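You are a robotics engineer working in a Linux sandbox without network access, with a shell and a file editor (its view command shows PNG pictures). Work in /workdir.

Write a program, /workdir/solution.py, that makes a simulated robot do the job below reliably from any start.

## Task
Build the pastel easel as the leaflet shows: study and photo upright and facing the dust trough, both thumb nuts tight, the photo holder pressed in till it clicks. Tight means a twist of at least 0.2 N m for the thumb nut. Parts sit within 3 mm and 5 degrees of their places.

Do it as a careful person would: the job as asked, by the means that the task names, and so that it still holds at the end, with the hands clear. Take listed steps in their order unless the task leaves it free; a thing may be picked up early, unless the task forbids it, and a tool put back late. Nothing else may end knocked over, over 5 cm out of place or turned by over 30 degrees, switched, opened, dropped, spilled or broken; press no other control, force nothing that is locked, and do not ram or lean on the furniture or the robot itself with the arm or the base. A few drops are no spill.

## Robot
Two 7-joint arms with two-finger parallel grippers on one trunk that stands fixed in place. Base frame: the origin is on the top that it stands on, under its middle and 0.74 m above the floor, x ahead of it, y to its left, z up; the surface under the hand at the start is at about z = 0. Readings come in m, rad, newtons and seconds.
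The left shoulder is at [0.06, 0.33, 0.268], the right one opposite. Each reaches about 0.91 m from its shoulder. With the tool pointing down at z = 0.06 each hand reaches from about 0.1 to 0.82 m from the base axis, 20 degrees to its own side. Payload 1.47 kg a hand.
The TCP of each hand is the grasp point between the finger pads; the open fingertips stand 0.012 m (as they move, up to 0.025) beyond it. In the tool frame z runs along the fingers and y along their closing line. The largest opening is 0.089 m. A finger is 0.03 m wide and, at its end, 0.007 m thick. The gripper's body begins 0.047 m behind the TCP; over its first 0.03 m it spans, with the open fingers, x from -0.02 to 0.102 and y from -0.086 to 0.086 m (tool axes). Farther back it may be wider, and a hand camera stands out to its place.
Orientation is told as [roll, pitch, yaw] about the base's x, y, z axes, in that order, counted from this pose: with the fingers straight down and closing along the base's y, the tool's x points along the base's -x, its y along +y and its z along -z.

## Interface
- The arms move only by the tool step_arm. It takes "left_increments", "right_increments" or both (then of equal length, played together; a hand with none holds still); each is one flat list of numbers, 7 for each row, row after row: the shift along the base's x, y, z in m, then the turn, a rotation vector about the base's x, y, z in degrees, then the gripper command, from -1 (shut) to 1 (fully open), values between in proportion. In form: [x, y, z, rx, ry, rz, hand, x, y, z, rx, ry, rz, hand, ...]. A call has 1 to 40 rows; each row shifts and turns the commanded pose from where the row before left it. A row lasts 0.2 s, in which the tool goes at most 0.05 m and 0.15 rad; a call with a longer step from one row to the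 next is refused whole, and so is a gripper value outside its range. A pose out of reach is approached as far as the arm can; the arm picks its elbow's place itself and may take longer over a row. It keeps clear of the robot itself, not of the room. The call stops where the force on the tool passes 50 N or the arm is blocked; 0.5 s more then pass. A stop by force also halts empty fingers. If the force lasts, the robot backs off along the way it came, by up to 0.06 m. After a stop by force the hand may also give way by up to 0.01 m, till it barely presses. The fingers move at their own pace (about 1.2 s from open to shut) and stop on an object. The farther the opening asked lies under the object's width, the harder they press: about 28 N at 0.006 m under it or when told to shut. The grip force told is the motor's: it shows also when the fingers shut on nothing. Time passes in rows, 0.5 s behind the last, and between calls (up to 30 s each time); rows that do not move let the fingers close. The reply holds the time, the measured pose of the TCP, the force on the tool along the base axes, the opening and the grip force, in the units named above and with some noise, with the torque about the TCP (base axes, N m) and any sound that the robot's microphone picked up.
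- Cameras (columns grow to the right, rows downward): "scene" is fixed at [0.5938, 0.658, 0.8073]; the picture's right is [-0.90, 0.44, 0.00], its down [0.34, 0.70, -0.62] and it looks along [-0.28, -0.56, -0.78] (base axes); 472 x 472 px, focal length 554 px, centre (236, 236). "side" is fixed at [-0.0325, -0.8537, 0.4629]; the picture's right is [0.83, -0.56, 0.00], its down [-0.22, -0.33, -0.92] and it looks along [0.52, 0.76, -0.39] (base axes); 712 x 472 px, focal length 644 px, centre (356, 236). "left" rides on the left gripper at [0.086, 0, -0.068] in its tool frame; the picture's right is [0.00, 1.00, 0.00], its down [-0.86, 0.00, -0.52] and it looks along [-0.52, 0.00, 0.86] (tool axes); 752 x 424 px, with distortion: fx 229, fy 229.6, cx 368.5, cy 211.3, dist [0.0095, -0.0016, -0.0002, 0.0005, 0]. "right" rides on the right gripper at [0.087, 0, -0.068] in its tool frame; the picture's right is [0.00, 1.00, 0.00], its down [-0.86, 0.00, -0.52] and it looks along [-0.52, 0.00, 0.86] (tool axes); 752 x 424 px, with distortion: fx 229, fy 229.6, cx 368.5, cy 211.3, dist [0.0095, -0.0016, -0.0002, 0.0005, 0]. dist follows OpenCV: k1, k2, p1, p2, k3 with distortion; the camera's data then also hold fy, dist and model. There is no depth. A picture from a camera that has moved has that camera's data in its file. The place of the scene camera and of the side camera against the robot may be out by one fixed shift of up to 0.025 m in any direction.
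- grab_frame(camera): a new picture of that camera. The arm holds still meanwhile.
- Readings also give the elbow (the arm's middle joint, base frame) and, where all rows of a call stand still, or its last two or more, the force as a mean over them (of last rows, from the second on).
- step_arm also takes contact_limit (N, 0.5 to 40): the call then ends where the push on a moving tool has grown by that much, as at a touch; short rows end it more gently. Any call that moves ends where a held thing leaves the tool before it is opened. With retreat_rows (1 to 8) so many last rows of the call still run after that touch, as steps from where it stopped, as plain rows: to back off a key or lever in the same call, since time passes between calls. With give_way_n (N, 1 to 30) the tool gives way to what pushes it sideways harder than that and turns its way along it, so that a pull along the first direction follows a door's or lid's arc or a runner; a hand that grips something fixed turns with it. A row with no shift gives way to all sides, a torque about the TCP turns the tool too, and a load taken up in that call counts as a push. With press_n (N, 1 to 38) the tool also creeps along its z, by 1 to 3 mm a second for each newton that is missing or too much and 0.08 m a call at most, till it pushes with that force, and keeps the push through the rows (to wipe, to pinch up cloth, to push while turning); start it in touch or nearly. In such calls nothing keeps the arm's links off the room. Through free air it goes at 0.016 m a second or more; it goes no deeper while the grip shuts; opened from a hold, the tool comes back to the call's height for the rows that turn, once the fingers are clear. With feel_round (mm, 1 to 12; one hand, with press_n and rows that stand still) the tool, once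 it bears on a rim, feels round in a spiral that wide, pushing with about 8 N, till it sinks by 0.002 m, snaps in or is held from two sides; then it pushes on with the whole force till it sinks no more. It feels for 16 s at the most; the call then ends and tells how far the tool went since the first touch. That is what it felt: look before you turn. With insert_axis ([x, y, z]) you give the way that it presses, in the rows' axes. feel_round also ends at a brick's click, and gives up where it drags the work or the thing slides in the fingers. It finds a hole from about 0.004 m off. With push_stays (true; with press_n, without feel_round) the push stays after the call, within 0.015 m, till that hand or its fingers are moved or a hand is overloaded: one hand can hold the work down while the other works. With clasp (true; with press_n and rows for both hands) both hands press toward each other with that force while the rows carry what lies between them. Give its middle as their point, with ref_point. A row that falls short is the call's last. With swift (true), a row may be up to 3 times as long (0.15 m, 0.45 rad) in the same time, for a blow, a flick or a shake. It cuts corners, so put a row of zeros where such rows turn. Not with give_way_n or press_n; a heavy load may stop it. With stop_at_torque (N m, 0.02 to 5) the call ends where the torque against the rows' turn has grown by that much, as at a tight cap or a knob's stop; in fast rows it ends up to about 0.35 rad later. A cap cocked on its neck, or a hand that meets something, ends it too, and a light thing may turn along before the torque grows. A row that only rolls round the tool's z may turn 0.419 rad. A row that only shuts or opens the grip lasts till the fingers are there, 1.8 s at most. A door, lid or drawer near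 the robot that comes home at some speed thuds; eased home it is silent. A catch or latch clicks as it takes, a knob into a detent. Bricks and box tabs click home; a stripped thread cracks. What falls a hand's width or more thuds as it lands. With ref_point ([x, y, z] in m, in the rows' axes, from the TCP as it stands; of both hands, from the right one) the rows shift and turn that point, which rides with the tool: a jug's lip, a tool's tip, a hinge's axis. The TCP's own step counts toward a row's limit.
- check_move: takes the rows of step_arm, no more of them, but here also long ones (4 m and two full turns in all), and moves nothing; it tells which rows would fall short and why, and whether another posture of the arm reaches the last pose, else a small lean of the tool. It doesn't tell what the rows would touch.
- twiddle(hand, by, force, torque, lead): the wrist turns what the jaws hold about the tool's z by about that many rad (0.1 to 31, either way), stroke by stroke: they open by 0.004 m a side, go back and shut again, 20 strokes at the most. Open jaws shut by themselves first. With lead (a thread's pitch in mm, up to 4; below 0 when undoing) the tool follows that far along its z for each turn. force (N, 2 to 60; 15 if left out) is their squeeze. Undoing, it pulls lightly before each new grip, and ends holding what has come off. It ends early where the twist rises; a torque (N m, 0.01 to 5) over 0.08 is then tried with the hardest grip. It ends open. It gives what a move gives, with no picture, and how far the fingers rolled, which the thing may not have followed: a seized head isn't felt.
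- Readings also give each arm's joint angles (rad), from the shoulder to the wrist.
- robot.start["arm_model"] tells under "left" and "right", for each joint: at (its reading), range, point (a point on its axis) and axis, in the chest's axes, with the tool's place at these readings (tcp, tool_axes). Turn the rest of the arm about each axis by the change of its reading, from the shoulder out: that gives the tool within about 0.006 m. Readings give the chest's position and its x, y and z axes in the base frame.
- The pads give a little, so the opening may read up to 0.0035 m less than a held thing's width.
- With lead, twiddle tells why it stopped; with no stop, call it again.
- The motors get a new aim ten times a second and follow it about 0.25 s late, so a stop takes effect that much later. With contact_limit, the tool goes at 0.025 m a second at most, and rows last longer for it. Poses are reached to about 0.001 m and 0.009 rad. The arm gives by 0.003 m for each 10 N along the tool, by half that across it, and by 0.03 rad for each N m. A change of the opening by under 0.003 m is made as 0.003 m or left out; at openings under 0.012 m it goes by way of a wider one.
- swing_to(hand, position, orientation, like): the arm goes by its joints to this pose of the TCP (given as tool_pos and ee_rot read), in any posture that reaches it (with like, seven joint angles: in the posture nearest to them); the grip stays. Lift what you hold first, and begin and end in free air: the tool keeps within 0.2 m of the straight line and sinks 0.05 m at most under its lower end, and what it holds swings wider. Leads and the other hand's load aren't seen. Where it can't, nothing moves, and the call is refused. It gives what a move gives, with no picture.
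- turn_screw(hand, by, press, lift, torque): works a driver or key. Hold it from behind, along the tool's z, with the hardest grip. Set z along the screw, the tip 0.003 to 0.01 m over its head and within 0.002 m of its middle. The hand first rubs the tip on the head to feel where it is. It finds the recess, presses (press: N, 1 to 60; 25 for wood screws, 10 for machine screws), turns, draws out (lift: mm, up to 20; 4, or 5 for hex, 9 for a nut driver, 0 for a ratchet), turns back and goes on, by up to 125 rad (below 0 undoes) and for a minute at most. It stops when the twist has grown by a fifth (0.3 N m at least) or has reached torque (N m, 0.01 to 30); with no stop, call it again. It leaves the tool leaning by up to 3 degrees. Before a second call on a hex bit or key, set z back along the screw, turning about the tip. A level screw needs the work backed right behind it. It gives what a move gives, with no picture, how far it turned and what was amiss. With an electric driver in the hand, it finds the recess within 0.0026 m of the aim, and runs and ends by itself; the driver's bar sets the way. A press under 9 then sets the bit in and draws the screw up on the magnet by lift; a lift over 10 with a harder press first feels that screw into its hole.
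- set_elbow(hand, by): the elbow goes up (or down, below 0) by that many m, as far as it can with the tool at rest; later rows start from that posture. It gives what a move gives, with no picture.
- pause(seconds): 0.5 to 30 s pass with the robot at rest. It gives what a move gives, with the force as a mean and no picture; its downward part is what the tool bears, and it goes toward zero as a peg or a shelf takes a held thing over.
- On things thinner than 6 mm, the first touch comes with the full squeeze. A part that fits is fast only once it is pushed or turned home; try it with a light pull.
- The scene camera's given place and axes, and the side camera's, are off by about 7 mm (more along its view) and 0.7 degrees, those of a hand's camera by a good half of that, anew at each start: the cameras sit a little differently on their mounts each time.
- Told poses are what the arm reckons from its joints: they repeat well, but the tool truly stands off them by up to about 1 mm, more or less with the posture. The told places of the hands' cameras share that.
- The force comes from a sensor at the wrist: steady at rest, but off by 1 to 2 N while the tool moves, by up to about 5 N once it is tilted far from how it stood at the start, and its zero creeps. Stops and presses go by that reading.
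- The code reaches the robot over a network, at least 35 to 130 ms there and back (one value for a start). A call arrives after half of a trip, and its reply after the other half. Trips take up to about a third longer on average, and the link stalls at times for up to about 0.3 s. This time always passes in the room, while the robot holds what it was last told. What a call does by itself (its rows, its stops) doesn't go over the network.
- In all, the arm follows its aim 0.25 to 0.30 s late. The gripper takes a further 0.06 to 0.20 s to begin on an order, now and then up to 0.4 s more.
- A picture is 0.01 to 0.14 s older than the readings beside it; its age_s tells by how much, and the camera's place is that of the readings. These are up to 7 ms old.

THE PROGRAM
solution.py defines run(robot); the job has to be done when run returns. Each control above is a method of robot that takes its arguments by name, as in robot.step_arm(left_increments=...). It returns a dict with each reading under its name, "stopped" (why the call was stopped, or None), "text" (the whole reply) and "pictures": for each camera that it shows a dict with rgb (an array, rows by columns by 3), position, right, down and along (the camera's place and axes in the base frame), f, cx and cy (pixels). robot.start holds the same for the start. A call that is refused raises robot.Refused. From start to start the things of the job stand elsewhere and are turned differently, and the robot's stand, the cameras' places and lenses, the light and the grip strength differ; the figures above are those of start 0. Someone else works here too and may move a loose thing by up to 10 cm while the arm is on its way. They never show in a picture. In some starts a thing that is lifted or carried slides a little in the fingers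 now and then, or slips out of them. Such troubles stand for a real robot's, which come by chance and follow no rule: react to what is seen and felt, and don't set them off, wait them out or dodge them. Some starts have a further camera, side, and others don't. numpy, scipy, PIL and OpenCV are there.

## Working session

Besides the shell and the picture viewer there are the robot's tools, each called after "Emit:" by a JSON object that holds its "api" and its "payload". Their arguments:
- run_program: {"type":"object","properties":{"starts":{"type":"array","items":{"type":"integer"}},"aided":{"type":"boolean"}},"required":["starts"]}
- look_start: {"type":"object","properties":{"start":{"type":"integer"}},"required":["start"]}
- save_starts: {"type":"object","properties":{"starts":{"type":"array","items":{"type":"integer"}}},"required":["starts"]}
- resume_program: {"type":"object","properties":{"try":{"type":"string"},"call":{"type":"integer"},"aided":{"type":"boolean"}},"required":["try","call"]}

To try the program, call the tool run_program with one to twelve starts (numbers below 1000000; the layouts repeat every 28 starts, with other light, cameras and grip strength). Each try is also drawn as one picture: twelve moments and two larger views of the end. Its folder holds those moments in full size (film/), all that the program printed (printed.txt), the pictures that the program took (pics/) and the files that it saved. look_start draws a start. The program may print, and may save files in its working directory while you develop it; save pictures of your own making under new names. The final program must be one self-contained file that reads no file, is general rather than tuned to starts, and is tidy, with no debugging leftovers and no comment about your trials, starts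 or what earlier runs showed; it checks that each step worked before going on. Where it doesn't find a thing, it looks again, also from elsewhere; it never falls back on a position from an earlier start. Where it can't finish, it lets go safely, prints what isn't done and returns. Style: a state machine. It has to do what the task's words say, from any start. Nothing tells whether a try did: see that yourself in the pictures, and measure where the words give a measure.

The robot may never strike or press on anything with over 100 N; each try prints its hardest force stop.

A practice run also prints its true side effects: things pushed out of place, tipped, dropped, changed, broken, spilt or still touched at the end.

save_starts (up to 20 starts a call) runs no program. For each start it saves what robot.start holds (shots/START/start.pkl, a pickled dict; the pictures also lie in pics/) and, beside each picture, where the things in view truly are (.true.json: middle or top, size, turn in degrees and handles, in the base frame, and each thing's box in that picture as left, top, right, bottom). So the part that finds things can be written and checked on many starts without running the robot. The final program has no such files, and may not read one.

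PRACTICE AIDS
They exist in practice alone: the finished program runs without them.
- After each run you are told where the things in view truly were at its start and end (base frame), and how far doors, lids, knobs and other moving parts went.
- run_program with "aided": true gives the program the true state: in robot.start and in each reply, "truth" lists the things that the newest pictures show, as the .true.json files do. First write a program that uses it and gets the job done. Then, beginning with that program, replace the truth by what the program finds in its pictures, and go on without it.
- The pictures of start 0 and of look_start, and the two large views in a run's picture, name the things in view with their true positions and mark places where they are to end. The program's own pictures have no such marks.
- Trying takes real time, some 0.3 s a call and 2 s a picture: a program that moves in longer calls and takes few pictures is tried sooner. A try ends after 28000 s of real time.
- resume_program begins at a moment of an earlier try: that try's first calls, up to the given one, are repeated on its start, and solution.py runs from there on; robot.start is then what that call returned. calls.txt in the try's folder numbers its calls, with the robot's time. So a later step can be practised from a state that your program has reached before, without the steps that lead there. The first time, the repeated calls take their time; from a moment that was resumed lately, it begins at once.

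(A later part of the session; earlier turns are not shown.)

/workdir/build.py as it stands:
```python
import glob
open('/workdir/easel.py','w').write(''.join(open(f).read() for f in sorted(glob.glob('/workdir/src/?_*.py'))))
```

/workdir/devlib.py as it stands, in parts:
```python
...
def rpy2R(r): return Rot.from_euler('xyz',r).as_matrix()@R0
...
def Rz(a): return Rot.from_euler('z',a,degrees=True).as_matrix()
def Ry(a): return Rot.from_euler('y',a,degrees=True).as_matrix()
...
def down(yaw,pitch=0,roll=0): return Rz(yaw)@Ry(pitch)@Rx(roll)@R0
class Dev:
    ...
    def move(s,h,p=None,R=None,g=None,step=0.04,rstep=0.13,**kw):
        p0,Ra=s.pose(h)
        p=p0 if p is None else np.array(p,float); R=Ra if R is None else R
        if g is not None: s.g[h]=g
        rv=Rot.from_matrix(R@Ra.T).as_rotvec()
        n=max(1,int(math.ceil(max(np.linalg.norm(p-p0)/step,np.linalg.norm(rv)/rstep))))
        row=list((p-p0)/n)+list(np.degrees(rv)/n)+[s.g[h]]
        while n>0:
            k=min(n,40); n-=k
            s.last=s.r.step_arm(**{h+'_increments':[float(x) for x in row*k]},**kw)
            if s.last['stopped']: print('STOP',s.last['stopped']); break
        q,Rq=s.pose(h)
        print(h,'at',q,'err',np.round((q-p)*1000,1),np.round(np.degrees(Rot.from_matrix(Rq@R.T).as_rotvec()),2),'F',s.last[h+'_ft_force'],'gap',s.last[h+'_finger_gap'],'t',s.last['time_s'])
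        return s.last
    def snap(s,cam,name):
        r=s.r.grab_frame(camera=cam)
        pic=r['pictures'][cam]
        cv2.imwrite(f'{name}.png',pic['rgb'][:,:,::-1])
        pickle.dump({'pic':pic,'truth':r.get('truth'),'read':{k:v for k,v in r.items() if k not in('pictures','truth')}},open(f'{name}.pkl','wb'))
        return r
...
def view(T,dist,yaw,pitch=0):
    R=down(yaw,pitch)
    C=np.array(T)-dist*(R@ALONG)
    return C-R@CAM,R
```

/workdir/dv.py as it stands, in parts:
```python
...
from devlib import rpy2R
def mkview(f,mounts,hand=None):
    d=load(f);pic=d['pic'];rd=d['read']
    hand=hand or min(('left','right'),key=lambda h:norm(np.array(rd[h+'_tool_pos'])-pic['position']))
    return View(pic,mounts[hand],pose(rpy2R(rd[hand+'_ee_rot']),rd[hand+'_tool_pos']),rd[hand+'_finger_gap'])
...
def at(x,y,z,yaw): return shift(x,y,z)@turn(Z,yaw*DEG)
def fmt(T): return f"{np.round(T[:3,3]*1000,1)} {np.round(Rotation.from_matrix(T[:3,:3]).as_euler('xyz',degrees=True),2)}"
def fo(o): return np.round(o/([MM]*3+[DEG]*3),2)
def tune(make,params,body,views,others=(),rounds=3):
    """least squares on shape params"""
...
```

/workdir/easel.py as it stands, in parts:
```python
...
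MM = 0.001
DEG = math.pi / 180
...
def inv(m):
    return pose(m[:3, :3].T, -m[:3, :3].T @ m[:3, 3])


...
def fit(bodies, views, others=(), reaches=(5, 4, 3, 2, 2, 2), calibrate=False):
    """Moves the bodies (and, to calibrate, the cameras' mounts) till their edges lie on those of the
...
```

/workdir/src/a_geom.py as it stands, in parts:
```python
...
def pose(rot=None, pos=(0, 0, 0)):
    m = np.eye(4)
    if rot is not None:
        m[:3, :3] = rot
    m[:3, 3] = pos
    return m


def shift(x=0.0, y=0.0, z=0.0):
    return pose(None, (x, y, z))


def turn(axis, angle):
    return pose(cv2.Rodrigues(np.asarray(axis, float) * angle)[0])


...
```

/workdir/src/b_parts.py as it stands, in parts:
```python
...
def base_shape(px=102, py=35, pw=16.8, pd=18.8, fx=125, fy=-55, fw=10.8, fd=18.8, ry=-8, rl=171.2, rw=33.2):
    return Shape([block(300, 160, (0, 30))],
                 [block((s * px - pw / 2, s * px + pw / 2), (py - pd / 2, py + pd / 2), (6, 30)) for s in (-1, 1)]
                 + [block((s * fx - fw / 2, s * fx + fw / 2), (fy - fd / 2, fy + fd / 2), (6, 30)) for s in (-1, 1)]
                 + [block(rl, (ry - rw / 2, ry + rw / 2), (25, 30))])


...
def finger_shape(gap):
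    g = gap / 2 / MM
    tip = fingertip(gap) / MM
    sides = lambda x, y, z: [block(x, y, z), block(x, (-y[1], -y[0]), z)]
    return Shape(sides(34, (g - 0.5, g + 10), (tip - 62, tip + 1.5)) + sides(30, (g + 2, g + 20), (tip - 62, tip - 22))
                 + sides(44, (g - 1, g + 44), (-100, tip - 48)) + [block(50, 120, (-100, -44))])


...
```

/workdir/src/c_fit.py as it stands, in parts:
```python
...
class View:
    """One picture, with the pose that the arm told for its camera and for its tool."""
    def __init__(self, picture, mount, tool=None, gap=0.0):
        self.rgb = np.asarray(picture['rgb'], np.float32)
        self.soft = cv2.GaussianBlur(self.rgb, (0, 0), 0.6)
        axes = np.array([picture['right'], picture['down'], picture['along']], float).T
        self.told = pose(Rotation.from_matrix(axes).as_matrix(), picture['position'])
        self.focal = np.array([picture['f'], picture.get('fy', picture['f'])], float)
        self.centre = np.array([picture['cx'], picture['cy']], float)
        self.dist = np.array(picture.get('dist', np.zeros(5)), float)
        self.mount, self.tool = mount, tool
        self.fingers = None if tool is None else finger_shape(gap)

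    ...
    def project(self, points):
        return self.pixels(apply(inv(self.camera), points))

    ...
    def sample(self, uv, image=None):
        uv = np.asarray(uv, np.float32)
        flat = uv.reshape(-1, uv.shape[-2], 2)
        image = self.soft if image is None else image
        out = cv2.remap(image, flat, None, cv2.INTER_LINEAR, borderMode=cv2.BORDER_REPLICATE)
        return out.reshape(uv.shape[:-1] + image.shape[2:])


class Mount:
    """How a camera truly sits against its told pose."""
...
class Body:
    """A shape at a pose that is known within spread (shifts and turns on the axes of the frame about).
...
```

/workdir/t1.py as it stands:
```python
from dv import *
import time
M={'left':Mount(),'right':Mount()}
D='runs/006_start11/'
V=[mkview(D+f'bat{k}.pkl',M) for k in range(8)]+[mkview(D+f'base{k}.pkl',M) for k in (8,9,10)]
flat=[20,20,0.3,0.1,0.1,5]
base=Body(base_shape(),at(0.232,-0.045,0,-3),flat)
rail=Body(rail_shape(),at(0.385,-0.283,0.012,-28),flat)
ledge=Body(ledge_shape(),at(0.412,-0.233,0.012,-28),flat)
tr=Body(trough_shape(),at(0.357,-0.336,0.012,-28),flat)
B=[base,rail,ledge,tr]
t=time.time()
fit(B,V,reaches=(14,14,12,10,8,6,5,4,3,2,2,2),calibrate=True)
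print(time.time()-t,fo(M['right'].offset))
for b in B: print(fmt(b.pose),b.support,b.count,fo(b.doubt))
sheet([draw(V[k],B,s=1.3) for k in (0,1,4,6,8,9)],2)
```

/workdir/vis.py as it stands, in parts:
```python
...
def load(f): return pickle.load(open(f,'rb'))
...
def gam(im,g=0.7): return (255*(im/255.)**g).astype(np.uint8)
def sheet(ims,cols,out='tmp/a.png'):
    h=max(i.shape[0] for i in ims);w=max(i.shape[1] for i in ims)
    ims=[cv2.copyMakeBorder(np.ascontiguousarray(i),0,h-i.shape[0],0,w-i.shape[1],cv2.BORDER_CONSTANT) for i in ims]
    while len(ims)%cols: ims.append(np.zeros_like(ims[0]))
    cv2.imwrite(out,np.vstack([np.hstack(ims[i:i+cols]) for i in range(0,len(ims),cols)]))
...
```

View /workdir/tmp/a.png

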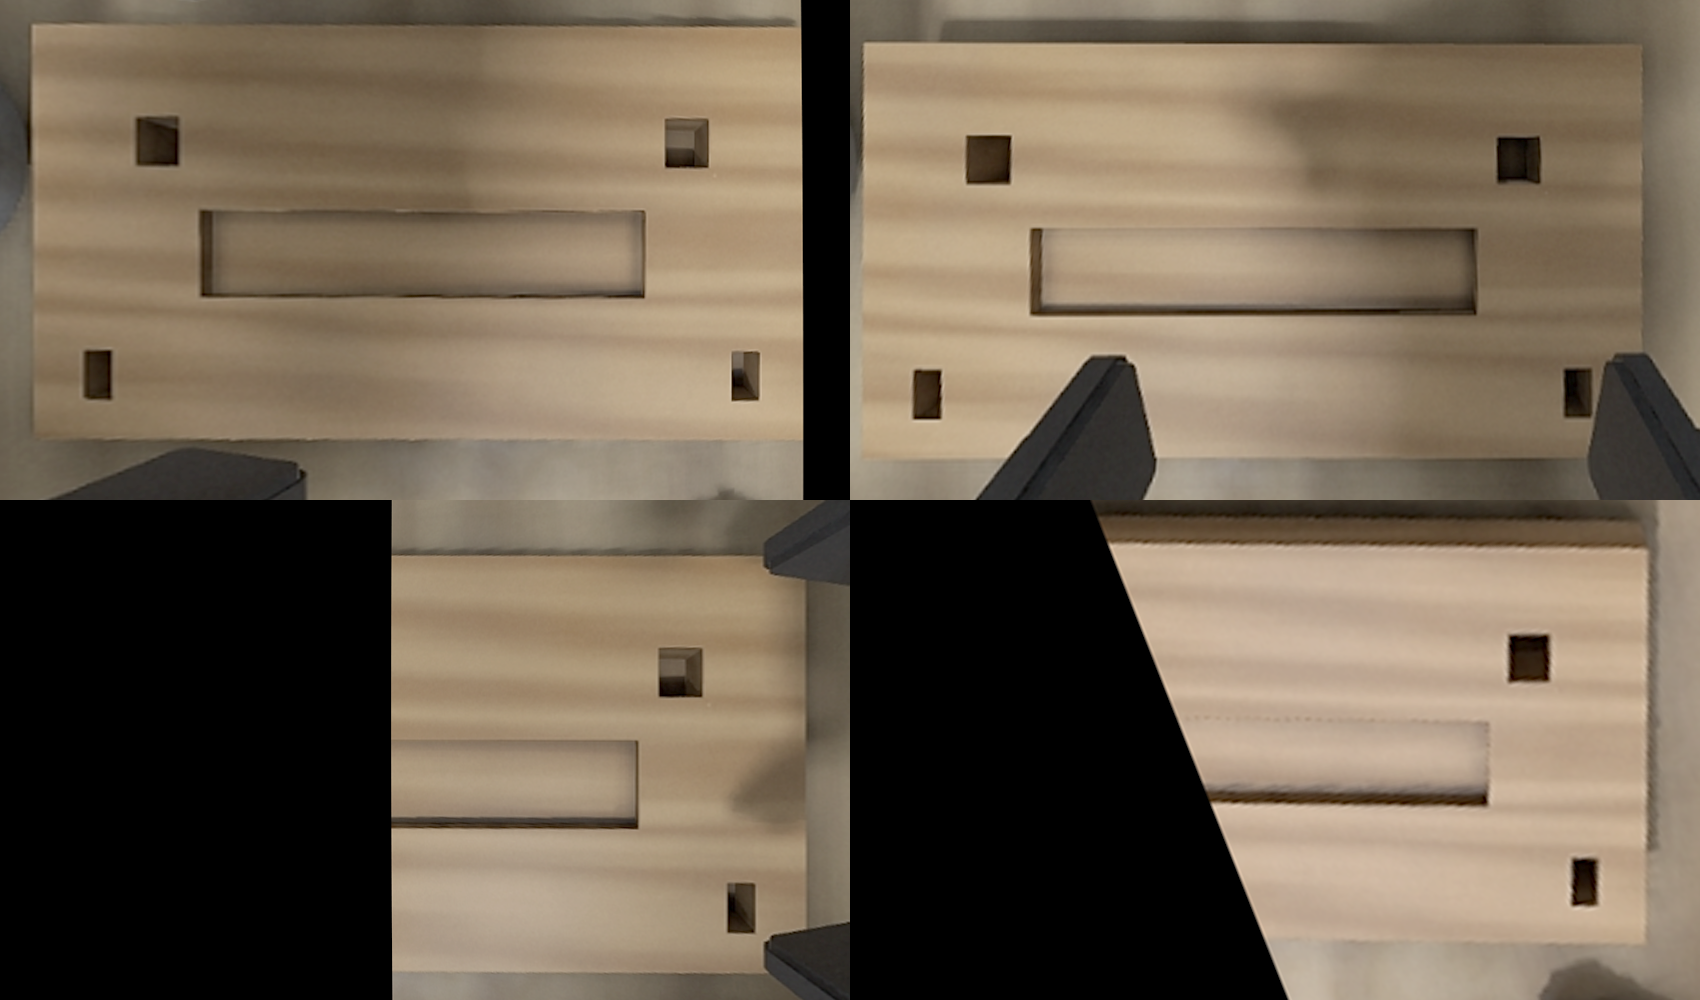

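```bash
cd /workdir; python3 - <<'E'
from dv import *
import pickle
print(load('runs/006_start11/bat0.pkl')['read'])
for h in('left','right'):
    o=[]
    for s in range(30):
        d=pickle.load(open(f'shots/{s}/start.pkl','rb'))
        T=pose(rpy2R(d[h+'_ee_rot']),d[h+'_tool_pos']);v=View(d['pictures'][h],Mount())
        m=inv(T)@v.told
        o.append(np.r_[m[:3,3]*1000,m[:3,2],m[:3,0]])
    print(h,np.round(np.mean(o,0),4),np.round(np.std(o,0),4))
E
```

```text
{'stopped': None, 'text': 'taken', 'taken': ''}
left [ 8.67055e+01  2.66000e-02 -6.79559e+01 -5.17100e-01 -0.00000e+00
  8.55900e-01  0.00000e+00  1.00000e+00  1.00000e-04] [0.5393 0.2857 0.2871 0.0009 0.001  0.0006 0.0011 0.     0.001 ]
right [ 8.66634e+01  4.51000e-02 -6.80860e+01 -5.17000e-01 -1.00000e-04
  8.56000e-01  1.00000e-04  1.00000e+00  2.00000e-04] [6.008e-01 6.084e-01 3.040e-01 1.000e-03 1.000e-03 6.000e-04 1.100e-03
 0.000e+00 1.100e-03]
```

```bash
cd /workdir; sed -i "s/'read':{k:v for k,v in r.items() if k not in('pictures','truth')}/'hand':cam,'read':{k:v for k,v in s.last.items() if k not in('pictures','truth')}/" devlib.py
python3 - <<'E'
s=open('dv.py').read()
s=s.replace("""    hand=hand or min""","""    if 'left_tool_pos' not in rd:
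        v=View(pic,mounts[hand]);v.tool=v.told@inv(NOM);v.fingers=finger_shape(0.0888);return v
    hand=hand or d['hand'] or min""").replace("def mkview","NOM=shift(0.0867,0,-0.068)@turn(Y,-31.13*DEG)@turn(Z,90*DEG)\ndef mkview")
open('dv.py','w').write(s)
E
sed -i "s/\.pkl',M)/.pkl',M,'right')/g" t1.py; python3 t1.py
```

```text
0.777259349822998 [ 5.18 -0.27  4.85  0.24  0.02  0.08]
[232.3 -43.4   0.7] [ 0.05  0.15 -3.12] 0.7224871889528643 994.0 [0.2  0.19 0.17 0.06 0.04 0.05]
[ 385.2 -282.1   11.8] [ 4.000e-02 -1.000e-02 -2.873e+01] 0.6683569268677254 1488.0 [0.14 0.14 0.16 0.09 0.03 0.05]
[ 412.7 -231.6   11.5] [ 2.000e-02  1.100e-01 -2.867e+01] 0.6791967366991364 1065.0 [0.14 0.14 0.16 0.08 0.05 0.05]
[ 356.1 -335.1   12.1] [-2.000e-02  1.500e-01 -2.855e+01] 0.6746333437184223 769.0 [0.17 0.15 0.16 0.09 0.05 0.07]
```

View /workdir/tmp/a.png

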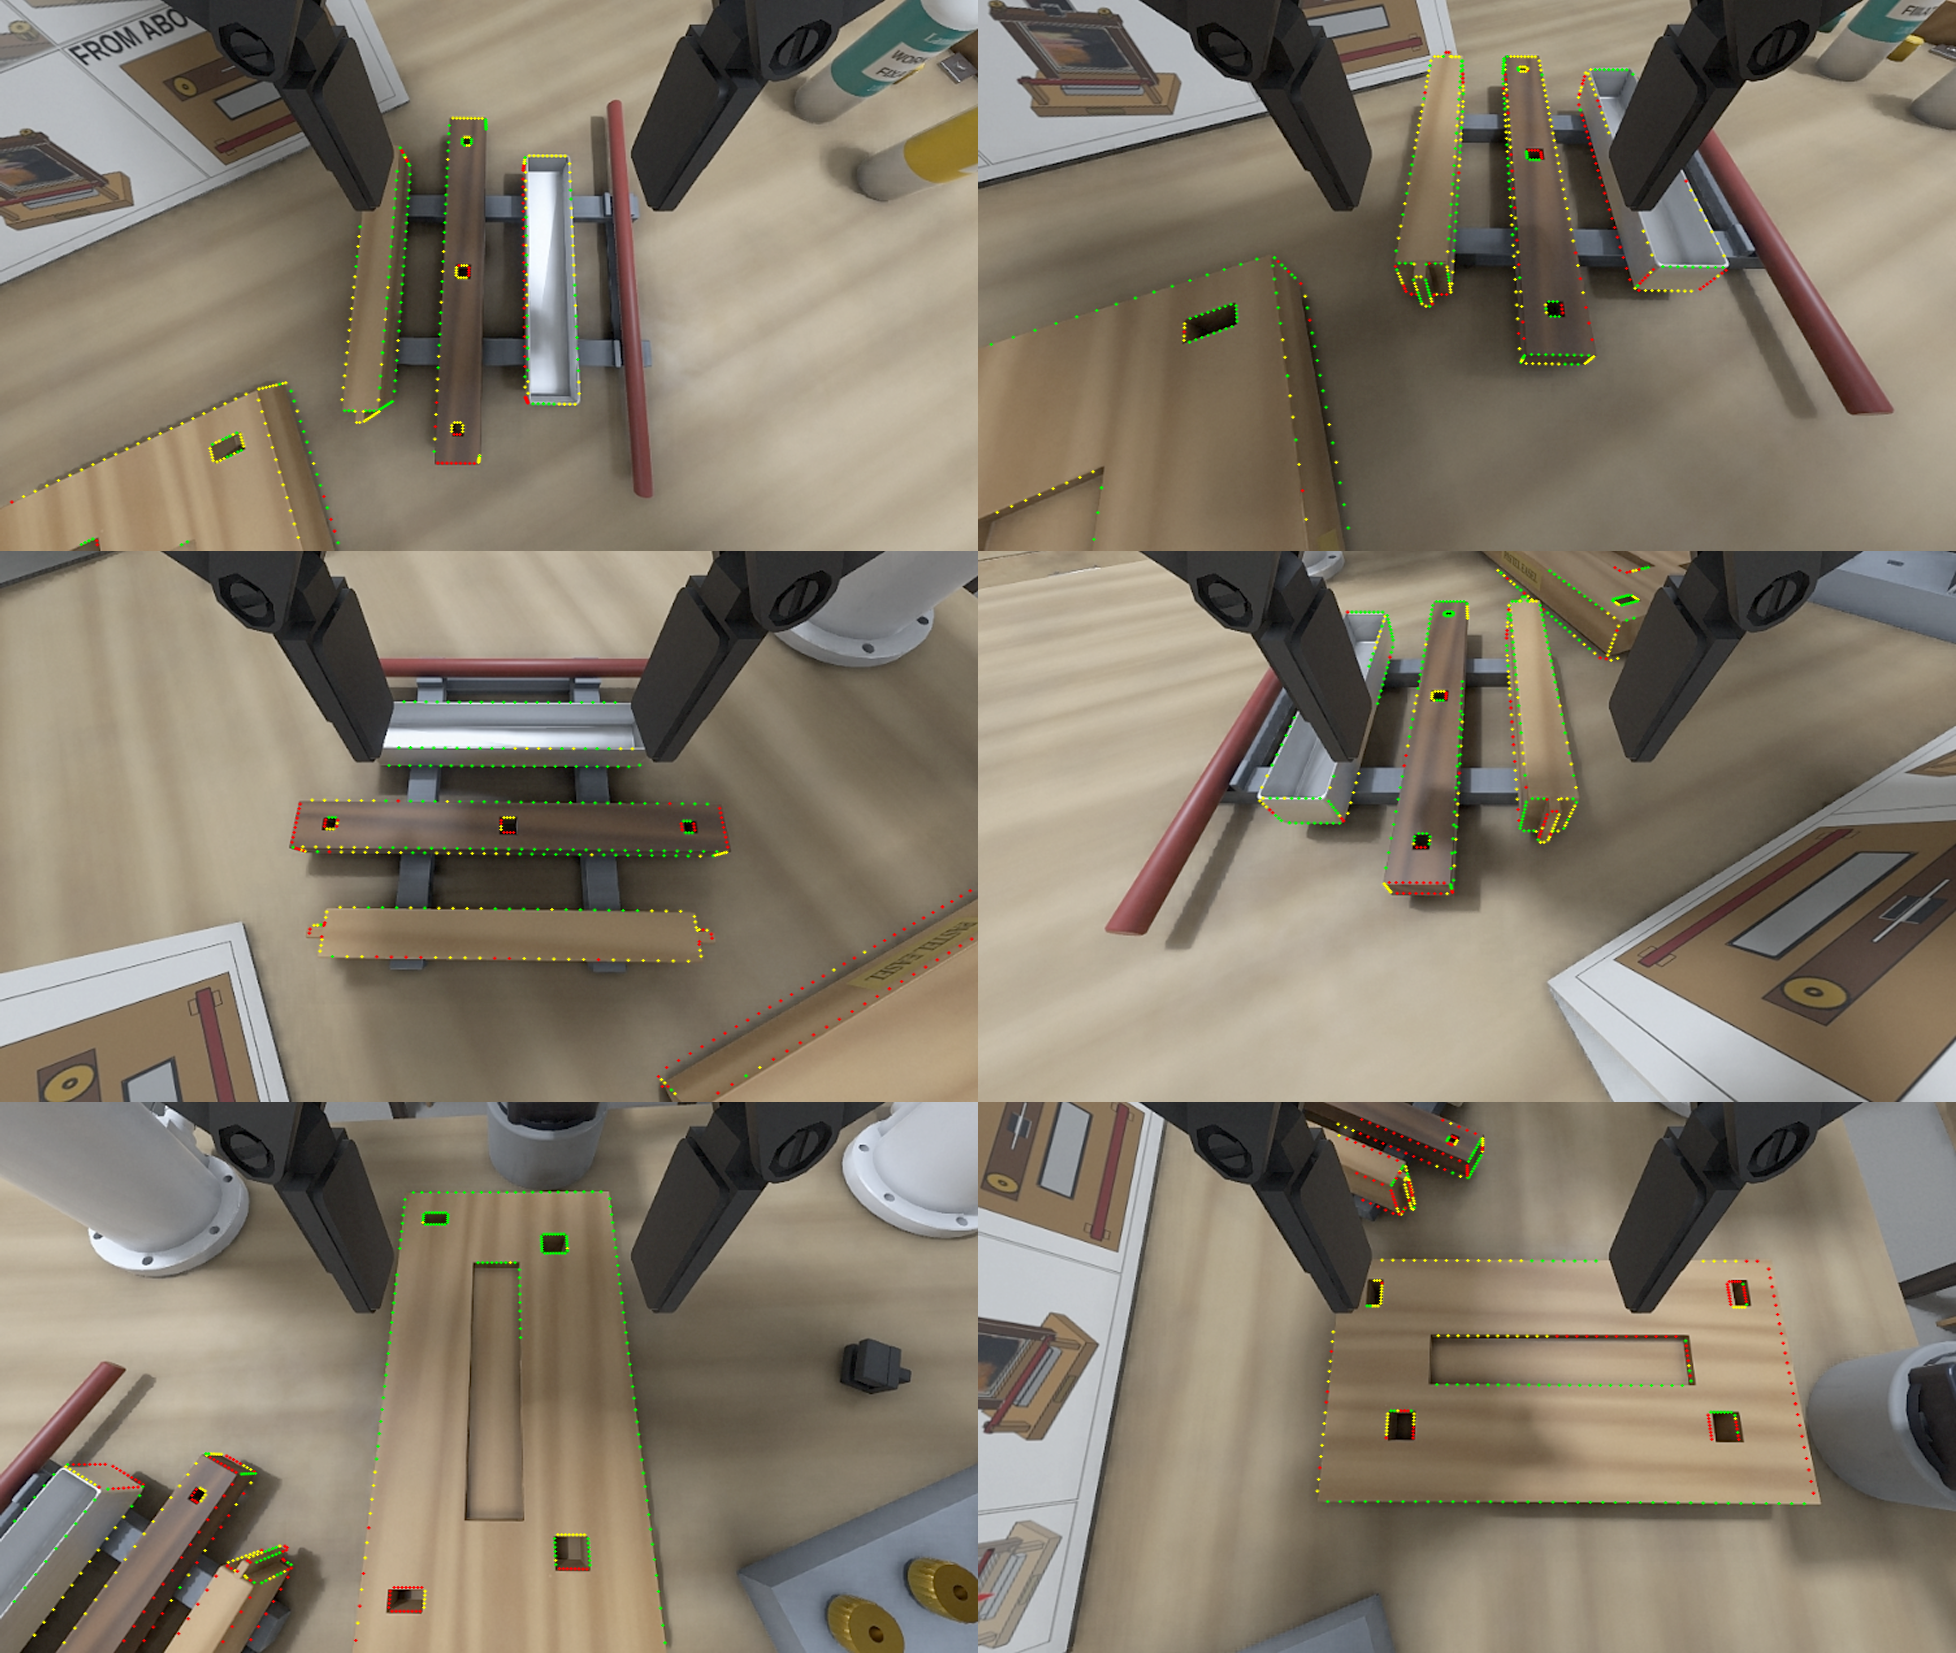

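```bash
cd /workdir; cat > solution.py <<'E'
import sys,os
sys.path.insert(0,'/workdir')
from devlib import *
def run(robot):
    d=Dev(robot)
    h='right'
    p,R=d.pose(h)
    st={'p':p,'R':R}
    def rep(tag,r):
        d.last=r
        q,Rq=d.pose(h)
        print(f"{tag:10s} t={r['time_s']:.2f}",np.round((q-st['p'])*1000,1),np.round(np.degrees(Rot.from_matrix(Rq@st['R'].T).as_rotvec()),2),r[h+'_ft_force'])
    def cam():
        pic=robot.grab_frame(camera=h)['pictures'][h]
        C=np.array([pic['right'],pic['down'],pic['along']]).T
        Rt=C@(Ry(-31.13)@Rz(90)).T
        print('   cam',np.round((pic['position']-Rt@[0.0867,0,-0.068]-st['p'])*1000,2),np.round(np.degrees(Rot.from_matrix(Rt@st['R'].T).as_rotvec()),2),pic['age_s'])
    def go(dp,rv,n,tag,**kw):
        st['p']=st['p']+np.array(dp)*n; st['R']=Rot.from_rotvec(np.radians(rv)*n).as_matrix()@st['R']
        rep(tag,robot.step_arm(right_increments=(list(dp)+list(rv)+[1])*n,**kw))
    go([0,0,0],[0,0,0],1,'zero')
    cam()
    go([-0.03,0,-0.02],[0,0,-8],4,'big'); cam()
    for i in range(2): rep('pause',robot.pause(seconds=0.5))
    cam()
    for i in range(2): go([0,0,0],[0,0,0],1,'zero')
    for i in range(5): go([0.0002,0,0],[0,0,0],1,'x+.2')
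    for i in range(5): go([0,0.0002,0],[0,0,0],1,'y+.2')
    for i in range(5): go([0,0,0],[0,0,0.08],1,'rz+.08')
    for i in range(3): go([0,0,0],[0,0,-0.08],1,'rz-.08')
    cam()
    go([0.02,0.04,0.0],[0,0,-8],4,'big'); cam()
    for i in range(2): go([0,0,0],[0,0,0],1,'zero')
    go([-0.02,-0.04,0.0],[0,0,8],4,'big'); cam()
    for i in range(2): go([0,0,0],[0,0,0],1,'zero')
    go([0,0,-0.005],[0,0,0],4,'down',contact_limit=5)
    go([0,0,-0.005],[0,0,0],4,'down')
    go([0,0,0.005],[0,0,0],4,'up')
    for g in (0.5,0,-0.5,-0.8,-0.9,-1,1):
        r=robot.step_arm(right_increments=[0]*6+[g]); print(g,r['time_s'],r['right_finger_gap'],r['right_grip_force'])
    print(robot.check_move(right_increments=[0,0,0,0,0,120,1]))
    print(robot.check_move(right_increments=[-0.25,0,-0.1,0,0,-120,1]))
E
```

```text
(no output)
```

Emit:
{"api": "run_program", "payload": {"starts": [11]}}

```text
start 11: the program ran to its end; ended at 43 s after 48 calls; force stops 0; side effects: none; picture: runs/007_start11/film.png
truly, at the start (base frame, m): easel base middle [0.232, -0.045, 0.015], turned -3.0 degrees; grooved post middle [0.392, 0.293, 0.104], turned -72.0 degrees; hand rest fork middle [0.33, 0.273, 0.046], turned -72.0 degrees; grooved post middle [0.41, 0.235, 0.104], turned 108.0 degrees; hand rest fork middle [0.345, 0.225, 0.046], turned -72.0 degrees; mounted sunset study middle [0.482, 0.243, 0.066], turned -72.0 degrees; ledge rail middle [0.412, -0.233, 0.026], turned -28.0 degrees; top rail middle [0.385, -0.283, 0.019], turned -28.0 degrees; small photo card middle [0.452, 0.172, 0.044], turned -72.0 degrees; dust trough middle [0.357, -0.336, 0.023], turned -28.0 degrees; red hand rest stick middle [0.33, -0.386, 0.018], turned -28.0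 degrees; thumb nut middle [0.357, 0.171, 0.033], turned -72.0 degrees; thumb nut middle [0.373, 0.124, 0.033], turned -72.0 degrees; photo holder middle [0.234, 0.219, 0.008], turned -27.0 degrees; grey batten rest middle [0.372, -0.308, 0.009], turned -118.0 degrees; grey parts stand middle [0.41, 0.22, 0.017], turned -72.0 degrees
truly, at the end (base frame, m): easel base middle [0.232, -0.045, 0.015], turned -3.0 degrees; grooved post middle [0.392, 0.293, 0.104], turned -72.0 degrees; hand rest fork middle [0.33, 0.273, 0.046], turned -72.0 degrees; grooved post middle [0.41, 0.235, 0.104], turned 108.0 degrees; hand rest fork middle [0.345, 0.225, 0.046], turned -72.0 degrees; mounted sunset study middle [0.482, 0.243, 0.066], turned -72.0 degrees; ledge rail middle [0.412, -0.233, 0.026], turned -28.0 degrees; top rail middle [0.385, -0.283, 0.019], turned -28.0 degrees; small photo card middle [0.452, 0.172, 0.044], turned -72.0 degrees; dust trough middle [0.357, -0.336, 0.023], turned -28.0 degrees; red hand rest stick middle [0.33, -0.386, 0.018], turned -28.0 degrees; thumb nut middle [0.357, 0.171, 0.033], turned -72.0 degrees; thumb nut middle [0.373, 0.124, 0.033], turned -72.0 degrees; photo holder middle [0.234, 0.219, 0.008], turned -27.0 degrees; grey batten rest middle [0.372, -0.308, 0.009], turned -118.0 degrees; grey parts stand middle [0.41, 0.22, 0.017], turned -72.0 degrees
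-0.22 -0.13 -0.2 ] [0.3, -0.2, -0.1]
y+.2       t=14.50 [-0.3 -0.4 -0.3] [-0.22 -0.13 -0.2 ] [-0.3, -0.1, -0.1]
y+.2       t=15.30 [-0.3 -0.6 -0.3] [-0.22 -0.13 -0.2 ] [0.1, 0.0, -0.3]
rz+.08     t=16.10 [-0.3 -0.6 -0.3] [-0.22 -0.13 -0.28] [-0.1, 0.0, -0.1]
rz+.08     t=17.00 [-0.3 -0.6 -0.3] [-0.22 -0.13 -0.36] [0.1, -0.1, -0.2]
rz+.08     t=17.80 [-0.3 -0.6 -0.4] [-0.22 -0.13  0.08] [0.1, -0.1, -0.3]
rz+.08     t=18.60 [-0.3 -0.6 -0.3] [-0.22 -0.13 -0.  ] [0.0, -0.2, -0.3]
rz+.08     t=19.50 [-0.3 -0.6 -0.3] [-0.22 -0.13 -0.08] [-0.1, 0.0, -0.5]
rz-.08     t=20.30 [-0.3 -0.6 -0.3] [-0.22 -0.13 -0.  ] [-0.2, -0.2, -0.3]
rz-.08     t=21.20 [-0.3 -0.6 -0.3] [-0.22 -0.13  0.08] [-0.1, -0.3, -0.2]
rz-.08     t=22.00 [-0.3 -0.6 -0.3] [-0.22 -0.13  0.16] [-0.1, -0.2, -0.3]
   cam [-0.11  0.44  0.05] [-0.25 -0.12  0.27] 0.03
big        t=23.70 [-0.3 -0.2 -0.5] [-0.   -0.26 -0.04] [0.0, -0.1, -0.2]
   cam [0.18 0.67 0.02] [-0.1  -0.29  0.07] 0.026
zero       t=24.60 [-0.4 -0.3 -0.6] [ 0.02 -0.31 -0.1 ] [0.0, -0.2, -0.3]
zero       t=25.50 [-0.4 -0.3 -0.6] [ 0.02 -0.31 -0.1 ] [-0.2, -0.1, -0.2]
big        t=26.90 [-1.1 -0.1  0. ] [-0.05 -0.3  -0.07] [-0.1, 0.1, -0.7]
   cam [-0.73  0.71  0.44] [-0.23 -0.28  0.  ] 0.044
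zero       t=27.90 [-0.6  0.2  0.3] [-0.35 -0.12 -0.19] [-0.1, 0.1, -0.5]
zero       t=28.70 [-0.6  0.2  0.3] [-0.35 -0.12 -0.19] [-0.2, 0.0, -0.2]
down       t=30.10 [-0.4  0.   0.4] [-0.35 -0.12 -0.19] [-0.1, -0.2, -0.6]
down       t=31.60 [0.  0.1 0.2] [-0.35 -0.12 -0.19] [-0.4, -0.2, -0.4]
up         t=33.30 [-0.7  0.1 -0.3] [-0.04  0.16 -0.19] [-0.1, 0.2, -0.3]
0.5 34.5 0.0667 0.0
0 35.8 0.0447 0.0
-0.5 37.0 0.022 0.0
-0.8 38.3 0.0081 0.3
-0.9 39.6 0.0041 0.1
-1 40.7 0.0 22.3
1 42.7 0.0887 0.1
{'stopped': None, 'text': 'right hand would fall short: row 1 (row 1: joint 2, 7 at its end (1 is at the shoulder); short by 0.001 m and 0.419 rad; another posture of the arm reaches the last pose)', 'right hand would fall short': 'row 1 (row 1: joint 2, 7 at its end (1 is at the shoulder); short by 0.001 m and 0.419 rad; another posture of the arm reaches the last pose)', 'pictures': {}}
{'stopped': None, 'text': "right hand would fall short: row 1 (row 1: the arm would meet the robot's body; short by 0.125 m and 0.96 rad; no clear posture reaches the last pose from here)", 'right hand would fall short': "row 1 (row 1: the arm would meet the robot's body; short by 0.125 m and 0.96 rad; no clear posture reaches the last pose from here)", 'pictures': {}}
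```

```bash
cd /workdir; cat $(ls -d runs/*/ | tail -1)printed.txt | head -22
```

```text
zero       t=1.40 [-0.1 -0.2  0. ] [-0.   -0.   -0.11] [-0.2, 0.1, 0.2]
   cam [0.04 0.65 0.15] [-0.11 -0.03  0.03] 0.037
big        t=2.90 [ 0.2 -0.4 -0.2] [-0.15 -0.24 -0.31] [0.1, 0.0, -0.5]
   cam [0.64 0.38 0.1 ] [-0.23 -0.23 -0.17] 0.027
pause      t=4.10 [-0.6 -0.1 -0.4] [-0.22 -0.13 -0.2 ] [0.1, -0.1, -0.1]
pause      t=5.20 [-0.6 -0.1 -0.4] [-0.22 -0.13 -0.2 ] [0.1, 0.0, -0.2]
   cam [-0.32  1.01  0.04] [-0.23 -0.11 -0.07] 0.049
zero       t=6.10 [-0.6 -0.1 -0.4] [-0.22 -0.13 -0.2 ] [0.2, -0.1, -0.1]
zero       t=6.90 [-0.6 -0.1 -0.4] [-0.22 -0.13 -0.2 ] [0.2, -0.1, -0.2]
x+.2       t=7.80 [-0.8 -0.1 -0.4] [-0.22 -0.13 -0.2 ] [0.3, 0.1, -0.1]
x+.2       t=8.60 [-0.1 -0.5 -0.5] [-0.22 -0.13 -0.2 ] [-0.1, 0.1, 0.0]
x+.2       t=9.40 [-0.4 -0.5 -0.5] [-0.22 -0.13 -0.2 ] [0.0, -0.1, 0.0]
x+.2       t=10.30 [-0.6 -0.5 -0.5] [-0.22 -0.13 -0.2 ] [0.1, -0.2, -0.2]
x+.2       t=11.10 [-0.8 -0.5 -0.5] [-0.22 -0.13 -0.2 ] [-0.1, 0.0, -0.2]
y+.2       t=11.90 [-0.8 -0.7 -0.5] [-0.22 -0.13 -0.2 ] [0.2, 0.0, -0.1]
y+.2       t=12.80 [-0.3  0.  -0.3] [-0.22 -0.13 -0.2 ] [-0.2, 0.2, 0.0]
y+.2       t=13.60 [-0.3 -0.2 -0.3] [-0.22 -0.13 -0.2 ] [0.3, -0.2, -0.1]
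y+.2       t=14.50 [-0.3 -0.4 -0.3] [-0.22 -0.13 -0.2 ] [-0.3, -0.1, -0.1]
y+.2       t=15.30 [-0.3 -0.6 -0.3] [-0.22 -0.13 -0.2 ] [0.1, 0.0, -0.3]
rz+.08     t=16.10 [-0.3 -0.6 -0.3] [-0.22 -0.13 -0.28] [-0.1, 0.0, -0.1]
rz+.08     t=17.00 [-0.3 -0.6 -0.3] [-0.22 -0.13 -0.36] [0.1, -0.1, -0.2]
rz+.08     t=17.80 [-0.3 -0.6 -0.4] [-0.22 -0.13  0.08] [0.1, -0.1, -0.3]
```

```bash
cd /workdir
cat > solution.py <<'E'
import sys,os,time
sys.path.insert(0,'/workdir')
from devlib import *
def run(robot):
    d=Dev(robot); t0=time.time()
    def still():
        d.last=robot.pause(seconds=0.5)
    def sh(h,T,dist,yaw,pitch,name):
        p,R=view(T,dist,yaw,pitch)
        d.move(h,p,R); still(); d.snap(h,name)
    b=np.array([0.232,-0.045,0.03])
    d.move('right',[0.35,-0.45,0.3])
    for i,y in enumerate((0,90,180,270)):
        sh('left',b+[0.02,0,0],0.2,y,10,f'cal{i}')
    d.move('left',[0.3,0.1,0.3],down(135))
    d.move('left',[0.3,0.1,0.3],down(0))
    d.move('left',[0.33,0.06,0.33],down(0,-55))
    k=0
    for y,g in ((0,1),(-90,1),(-180,1),(-180,-0.3),(-180,-1),(-270,-1)):
        d.move('right',[0.50,0.04,0.2],down(y),g=g);still();still()
        d.snap('left',f'g{k}');k+=1
    print(time.time()-t0)
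E
```

```text
(no output)
```

Emit:
{"api": "run_program", "payload": {"starts": [11]}}

```text
start 11: the program ran to its end; ended at 61 s after 40 calls; force stops 0; side effects: none; picture: runs/008_start11/film.png
truly, at the start (base frame, m): easel base middle [0.232, -0.045, 0.015], turned -3.0 degrees; grooved post middle [0.392, 0.293, 0.104], turned -72.0 degrees; hand rest fork middle [0.33, 0.273, 0.046], turned -72.0 degrees; grooved post middle [0.41, 0.235, 0.104], turned 108.0 degrees; hand rest fork middle [0.345, 0.225, 0.046], turned -72.0 degrees; mounted sunset study middle [0.482, 0.243, 0.066], turned -72.0 degrees; ledge rail middle [0.412, -0.233, 0.026], turned -28.0 degrees; top rail middle [0.385, -0.283, 0.019], turned -28.0 degrees; small photo card middle [0.452, 0.172, 0.044], turned -72.0 degrees; dust trough middle [0.357, -0.336, 0.023], turned -28.0 degrees; red hand rest stick middle [0.33, -0.386, 0.018], turned -28.0 degrees; thumb nut middle [0.357, 0.171, 0.033], turned -72.0 degrees; thumb nut middle [0.373, 0.124, 0.033], turned -72.0 degrees; photo holder middle [0.234, 0.219, 0.008], turned -27.0 degrees; grey batten rest middle [0.372, -0.308, 0.009], turned -118.0 degrees; grey parts stand middle [0.41, 0.22, 0.017], turned -72.0 degrees
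truly, at the end (base frame, m): easel base middle [0.232, -0.045, 0.015], turned -3.0 degrees; grooved post middle [0.392, 0.293, 0.104], turned -72.0 degrees; hand rest fork middle [0.33, 0.273, 0.046], turned -72.0 degrees; grooved post middle [0.41, 0.235, 0.104], turned 108.0 degrees; hand rest fork middle [0.345, 0.225, 0.046], turned -72.0 degrees; mounted sunset study middle [0.482, 0.243, 0.066], turned -72.0 degrees; ledge rail middle [0.412, -0.233, 0.026], turned -28.0 degrees; top rail middle [0.385, -0.283, 0.019], turned -28.0 degrees; small photo card middle [0.452, 0.172, 0.044], turned -72.0 degrees; dust trough middle [0.357, -0.336, 0.023], turned -28.0 degrees; red hand rest stick middle [0.33, -0.386, 0.018], turned -28.0 degrees; thumb nut middle [0.357, 0.171, 0.033], turned -72.0 degrees; thumb nut middle [0.373, 0.124, 0.033], turned -72.0 degrees; photo holder middle [0.234, 0.219, 0.008], turned -27.0 degrees; easel leaflet middle [0.643, -0.1, 0.133], turned -90.0 degrees; grey parts stand middle [0.41, 0.22, 0.017], turned -72.0 degrees
right at [ 0.3507 -0.4505  0.3   ] err [ 0.7 -0.5  0. ] [0. 0. 0.] F [-0.1, 0.0, -0.2] gap 0.0887 t 2.5
left at [ 0.2526 -0.045   0.1343] err [-0.3  0.  -0.4] [-0.    0.14  0.11] F [0.1, 0.0, 0.3] gap 0.0887 t 4.7
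left at [ 0.2517 -0.0449  0.135 ] err [-0.3 -0.8  0.3] [ 0.43  0.23 -0.03] F [-0.2, -0.1, 0.1] gap 0.0887 t 9.1
left at [ 0.2505 -0.0455  0.135 ] err [-0.6 -0.5  0.3] [-0.11 -0.08  0.19] F [0.0, -0.2, -0.1] gap 0.0887 t 13.5
left at [ 0.2513 -0.0452  0.1345] err [-0.7  0.7 -0.2] [ 0.03 -0.11  0.08] F [0.1, 0.0, -0.3] gap 0.0887 t 18.1
left at [0.3007 0.1001 0.3004] err [0.7 0.1 0.4] [ 0.12 -0.28 -0.13] F [0.0, 0.1, 0.0] gap 0.0887 t 23.7
left at [0.3006 0.0994 0.2995] err [ 0.6 -0.6 -0.5] [-0.11  0.    0.  ] F [-0.3, -0.1, -0.1] gap 0.0887 t 28.1
left at [0.3305 0.0601 0.3299] err [ 0.5  0.1 -0.1] [0.07 0.11 0.27] F [0.4, -0.3, 0.2] gap 0.0887 t 30.3
right at [0.5    0.0398 0.2009] err [ 0.  -0.2  0.9] [ 0.11 -0.11  0.  ] F [-0.3, -0.3, -0.2] gap 0.0887 t 34.6
right at [0.4998 0.0393 0.1994] err [-0.2 -0.7 -0.6] [ 0.11  0.11 -0.01] F [-0.1, -0.3, -0.6] gap 0.0887 t 40.1
right at [0.5001 0.0393 0.1999] err [ 0.1 -0.7 -0.1] [ 0.17 -0.23 -0.32] F [-0.4, -0.2, -0.2] gap 0.0887 t 45.6
right at [0.4997 0.0403 0.2001] err [-0.3  0.3  0.1] [-0.29  0.23  0.09] F [0.0, -0.6, -0.3] gap 0.0307 t 49.3
right at [0.4997 0.0402 0.2   ] err [-0.3  0.2  0. ] [0.23 0.   0.09] F [-0.2, -0.6, -0.5] gap 0.0 t 52.9
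right at [0.4997 0.0406 0.2001] err [-0.3  0.6  0.1] [ 0.06 -0.11 -0.1 ] F [-0.3, -0.2, -0.6] gap 0.0 t 58.5
78.11192560195923
```

```bash
cd /workdir; cat > t2.py <<'E'
from dv import *
M={'left':Mount(),'right':Mount()}
D='runs/008_start11/'
V=[mkview(D+f'cal{k}.pkl',M) for k in range(4)]
flat=[20,20,0.3,0.1,0.1,5]
base=Body(base_shape(),at(0.232,-0.045,0,-3),flat)
fit([base],V,reaches=(14,14,12,10,8,6,5,4,3,2,2,2),calibrate=True)
print(fo(M['left'].offset),fmt(base.pose),base.support)
for v in V:
    b=Body(base.shape,base.pose,[5,5,5,2,2,2]);fit([b],[v]);print(fo(b.offset),b.support)
print(tune(base_shape,dict(px=102, py=35, pw=16.8, pd=18.8, fx=125, fy=-55, fw=10.8, fd=18.8, ry=-8, rl=171.2, rw=33.2),base,V))
ims=[]
for k in (0,1,2,3,4,5):
    v=mkview(D+f'g{k}.pkl',M)
    d=load(D+f'g{k}.pkl')['read'];p=np.array(d['right_tool_pos'])
    a=np.arange(-130,130,0.5)*MM;b=np.arange(-310,40,0.5)*MM
    P=p-a[None,:,None]*Y-b[:,None,None]*Z
    im=gam(v.sample(v.project(P),v.rgb)[:,:,::-1],0.7).copy()
    for t in range(-120,121,20):
        cv2.line(im,((t+130)*2,0),((t+130)*2,700),(0,200,0) if t else (0,0,255),1);cv2.putText(im,str(t),((t+130)*2,695),0,0.4,(0,0,255))
    for t in range(-300,40,20):
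        cv2.line(im,(0,(t+310)*2),(520,(t+310)*2),(0,200,0) if t else (0,0,255),1);cv2.putText(im,str(t),(0,(t+310)*2),0,0.4,(0,0,255))
    ims.append(im)
sheet(ims,3)
E
python3 t2.py
```

```text
[-0.56  1.1  -4.72  0.28  0.11  0.04] [231.6 -45.4  -0. ] [-0.1  -0.01 -3.4 ] 0.8875930759966907
[-0.07  0.04 -0.26 -0.12 -0.09 -0.02] 0.8910940969987267
[ 0.06  0.02  0.09 -0.11 -0.02  0.02] 0.9048481636378027
[ 0.06 -0.11 -0.02 -0.1   0.04  0.  ] 0.8983349949566822
[-0.09 -0.    0.01  0.07 -0.01  0.  ] 0.8610963916957339
{'px': 102.18, 'py': 35.0, 'pw': 17.12, 'pd': 19.06, 'fx': 125.29, 'fy': -55.12, 'fw': 10.92, 'fd': 18.97, 'ry': -8.03, 'rl': 172.22, 'rw': 34.06}
```

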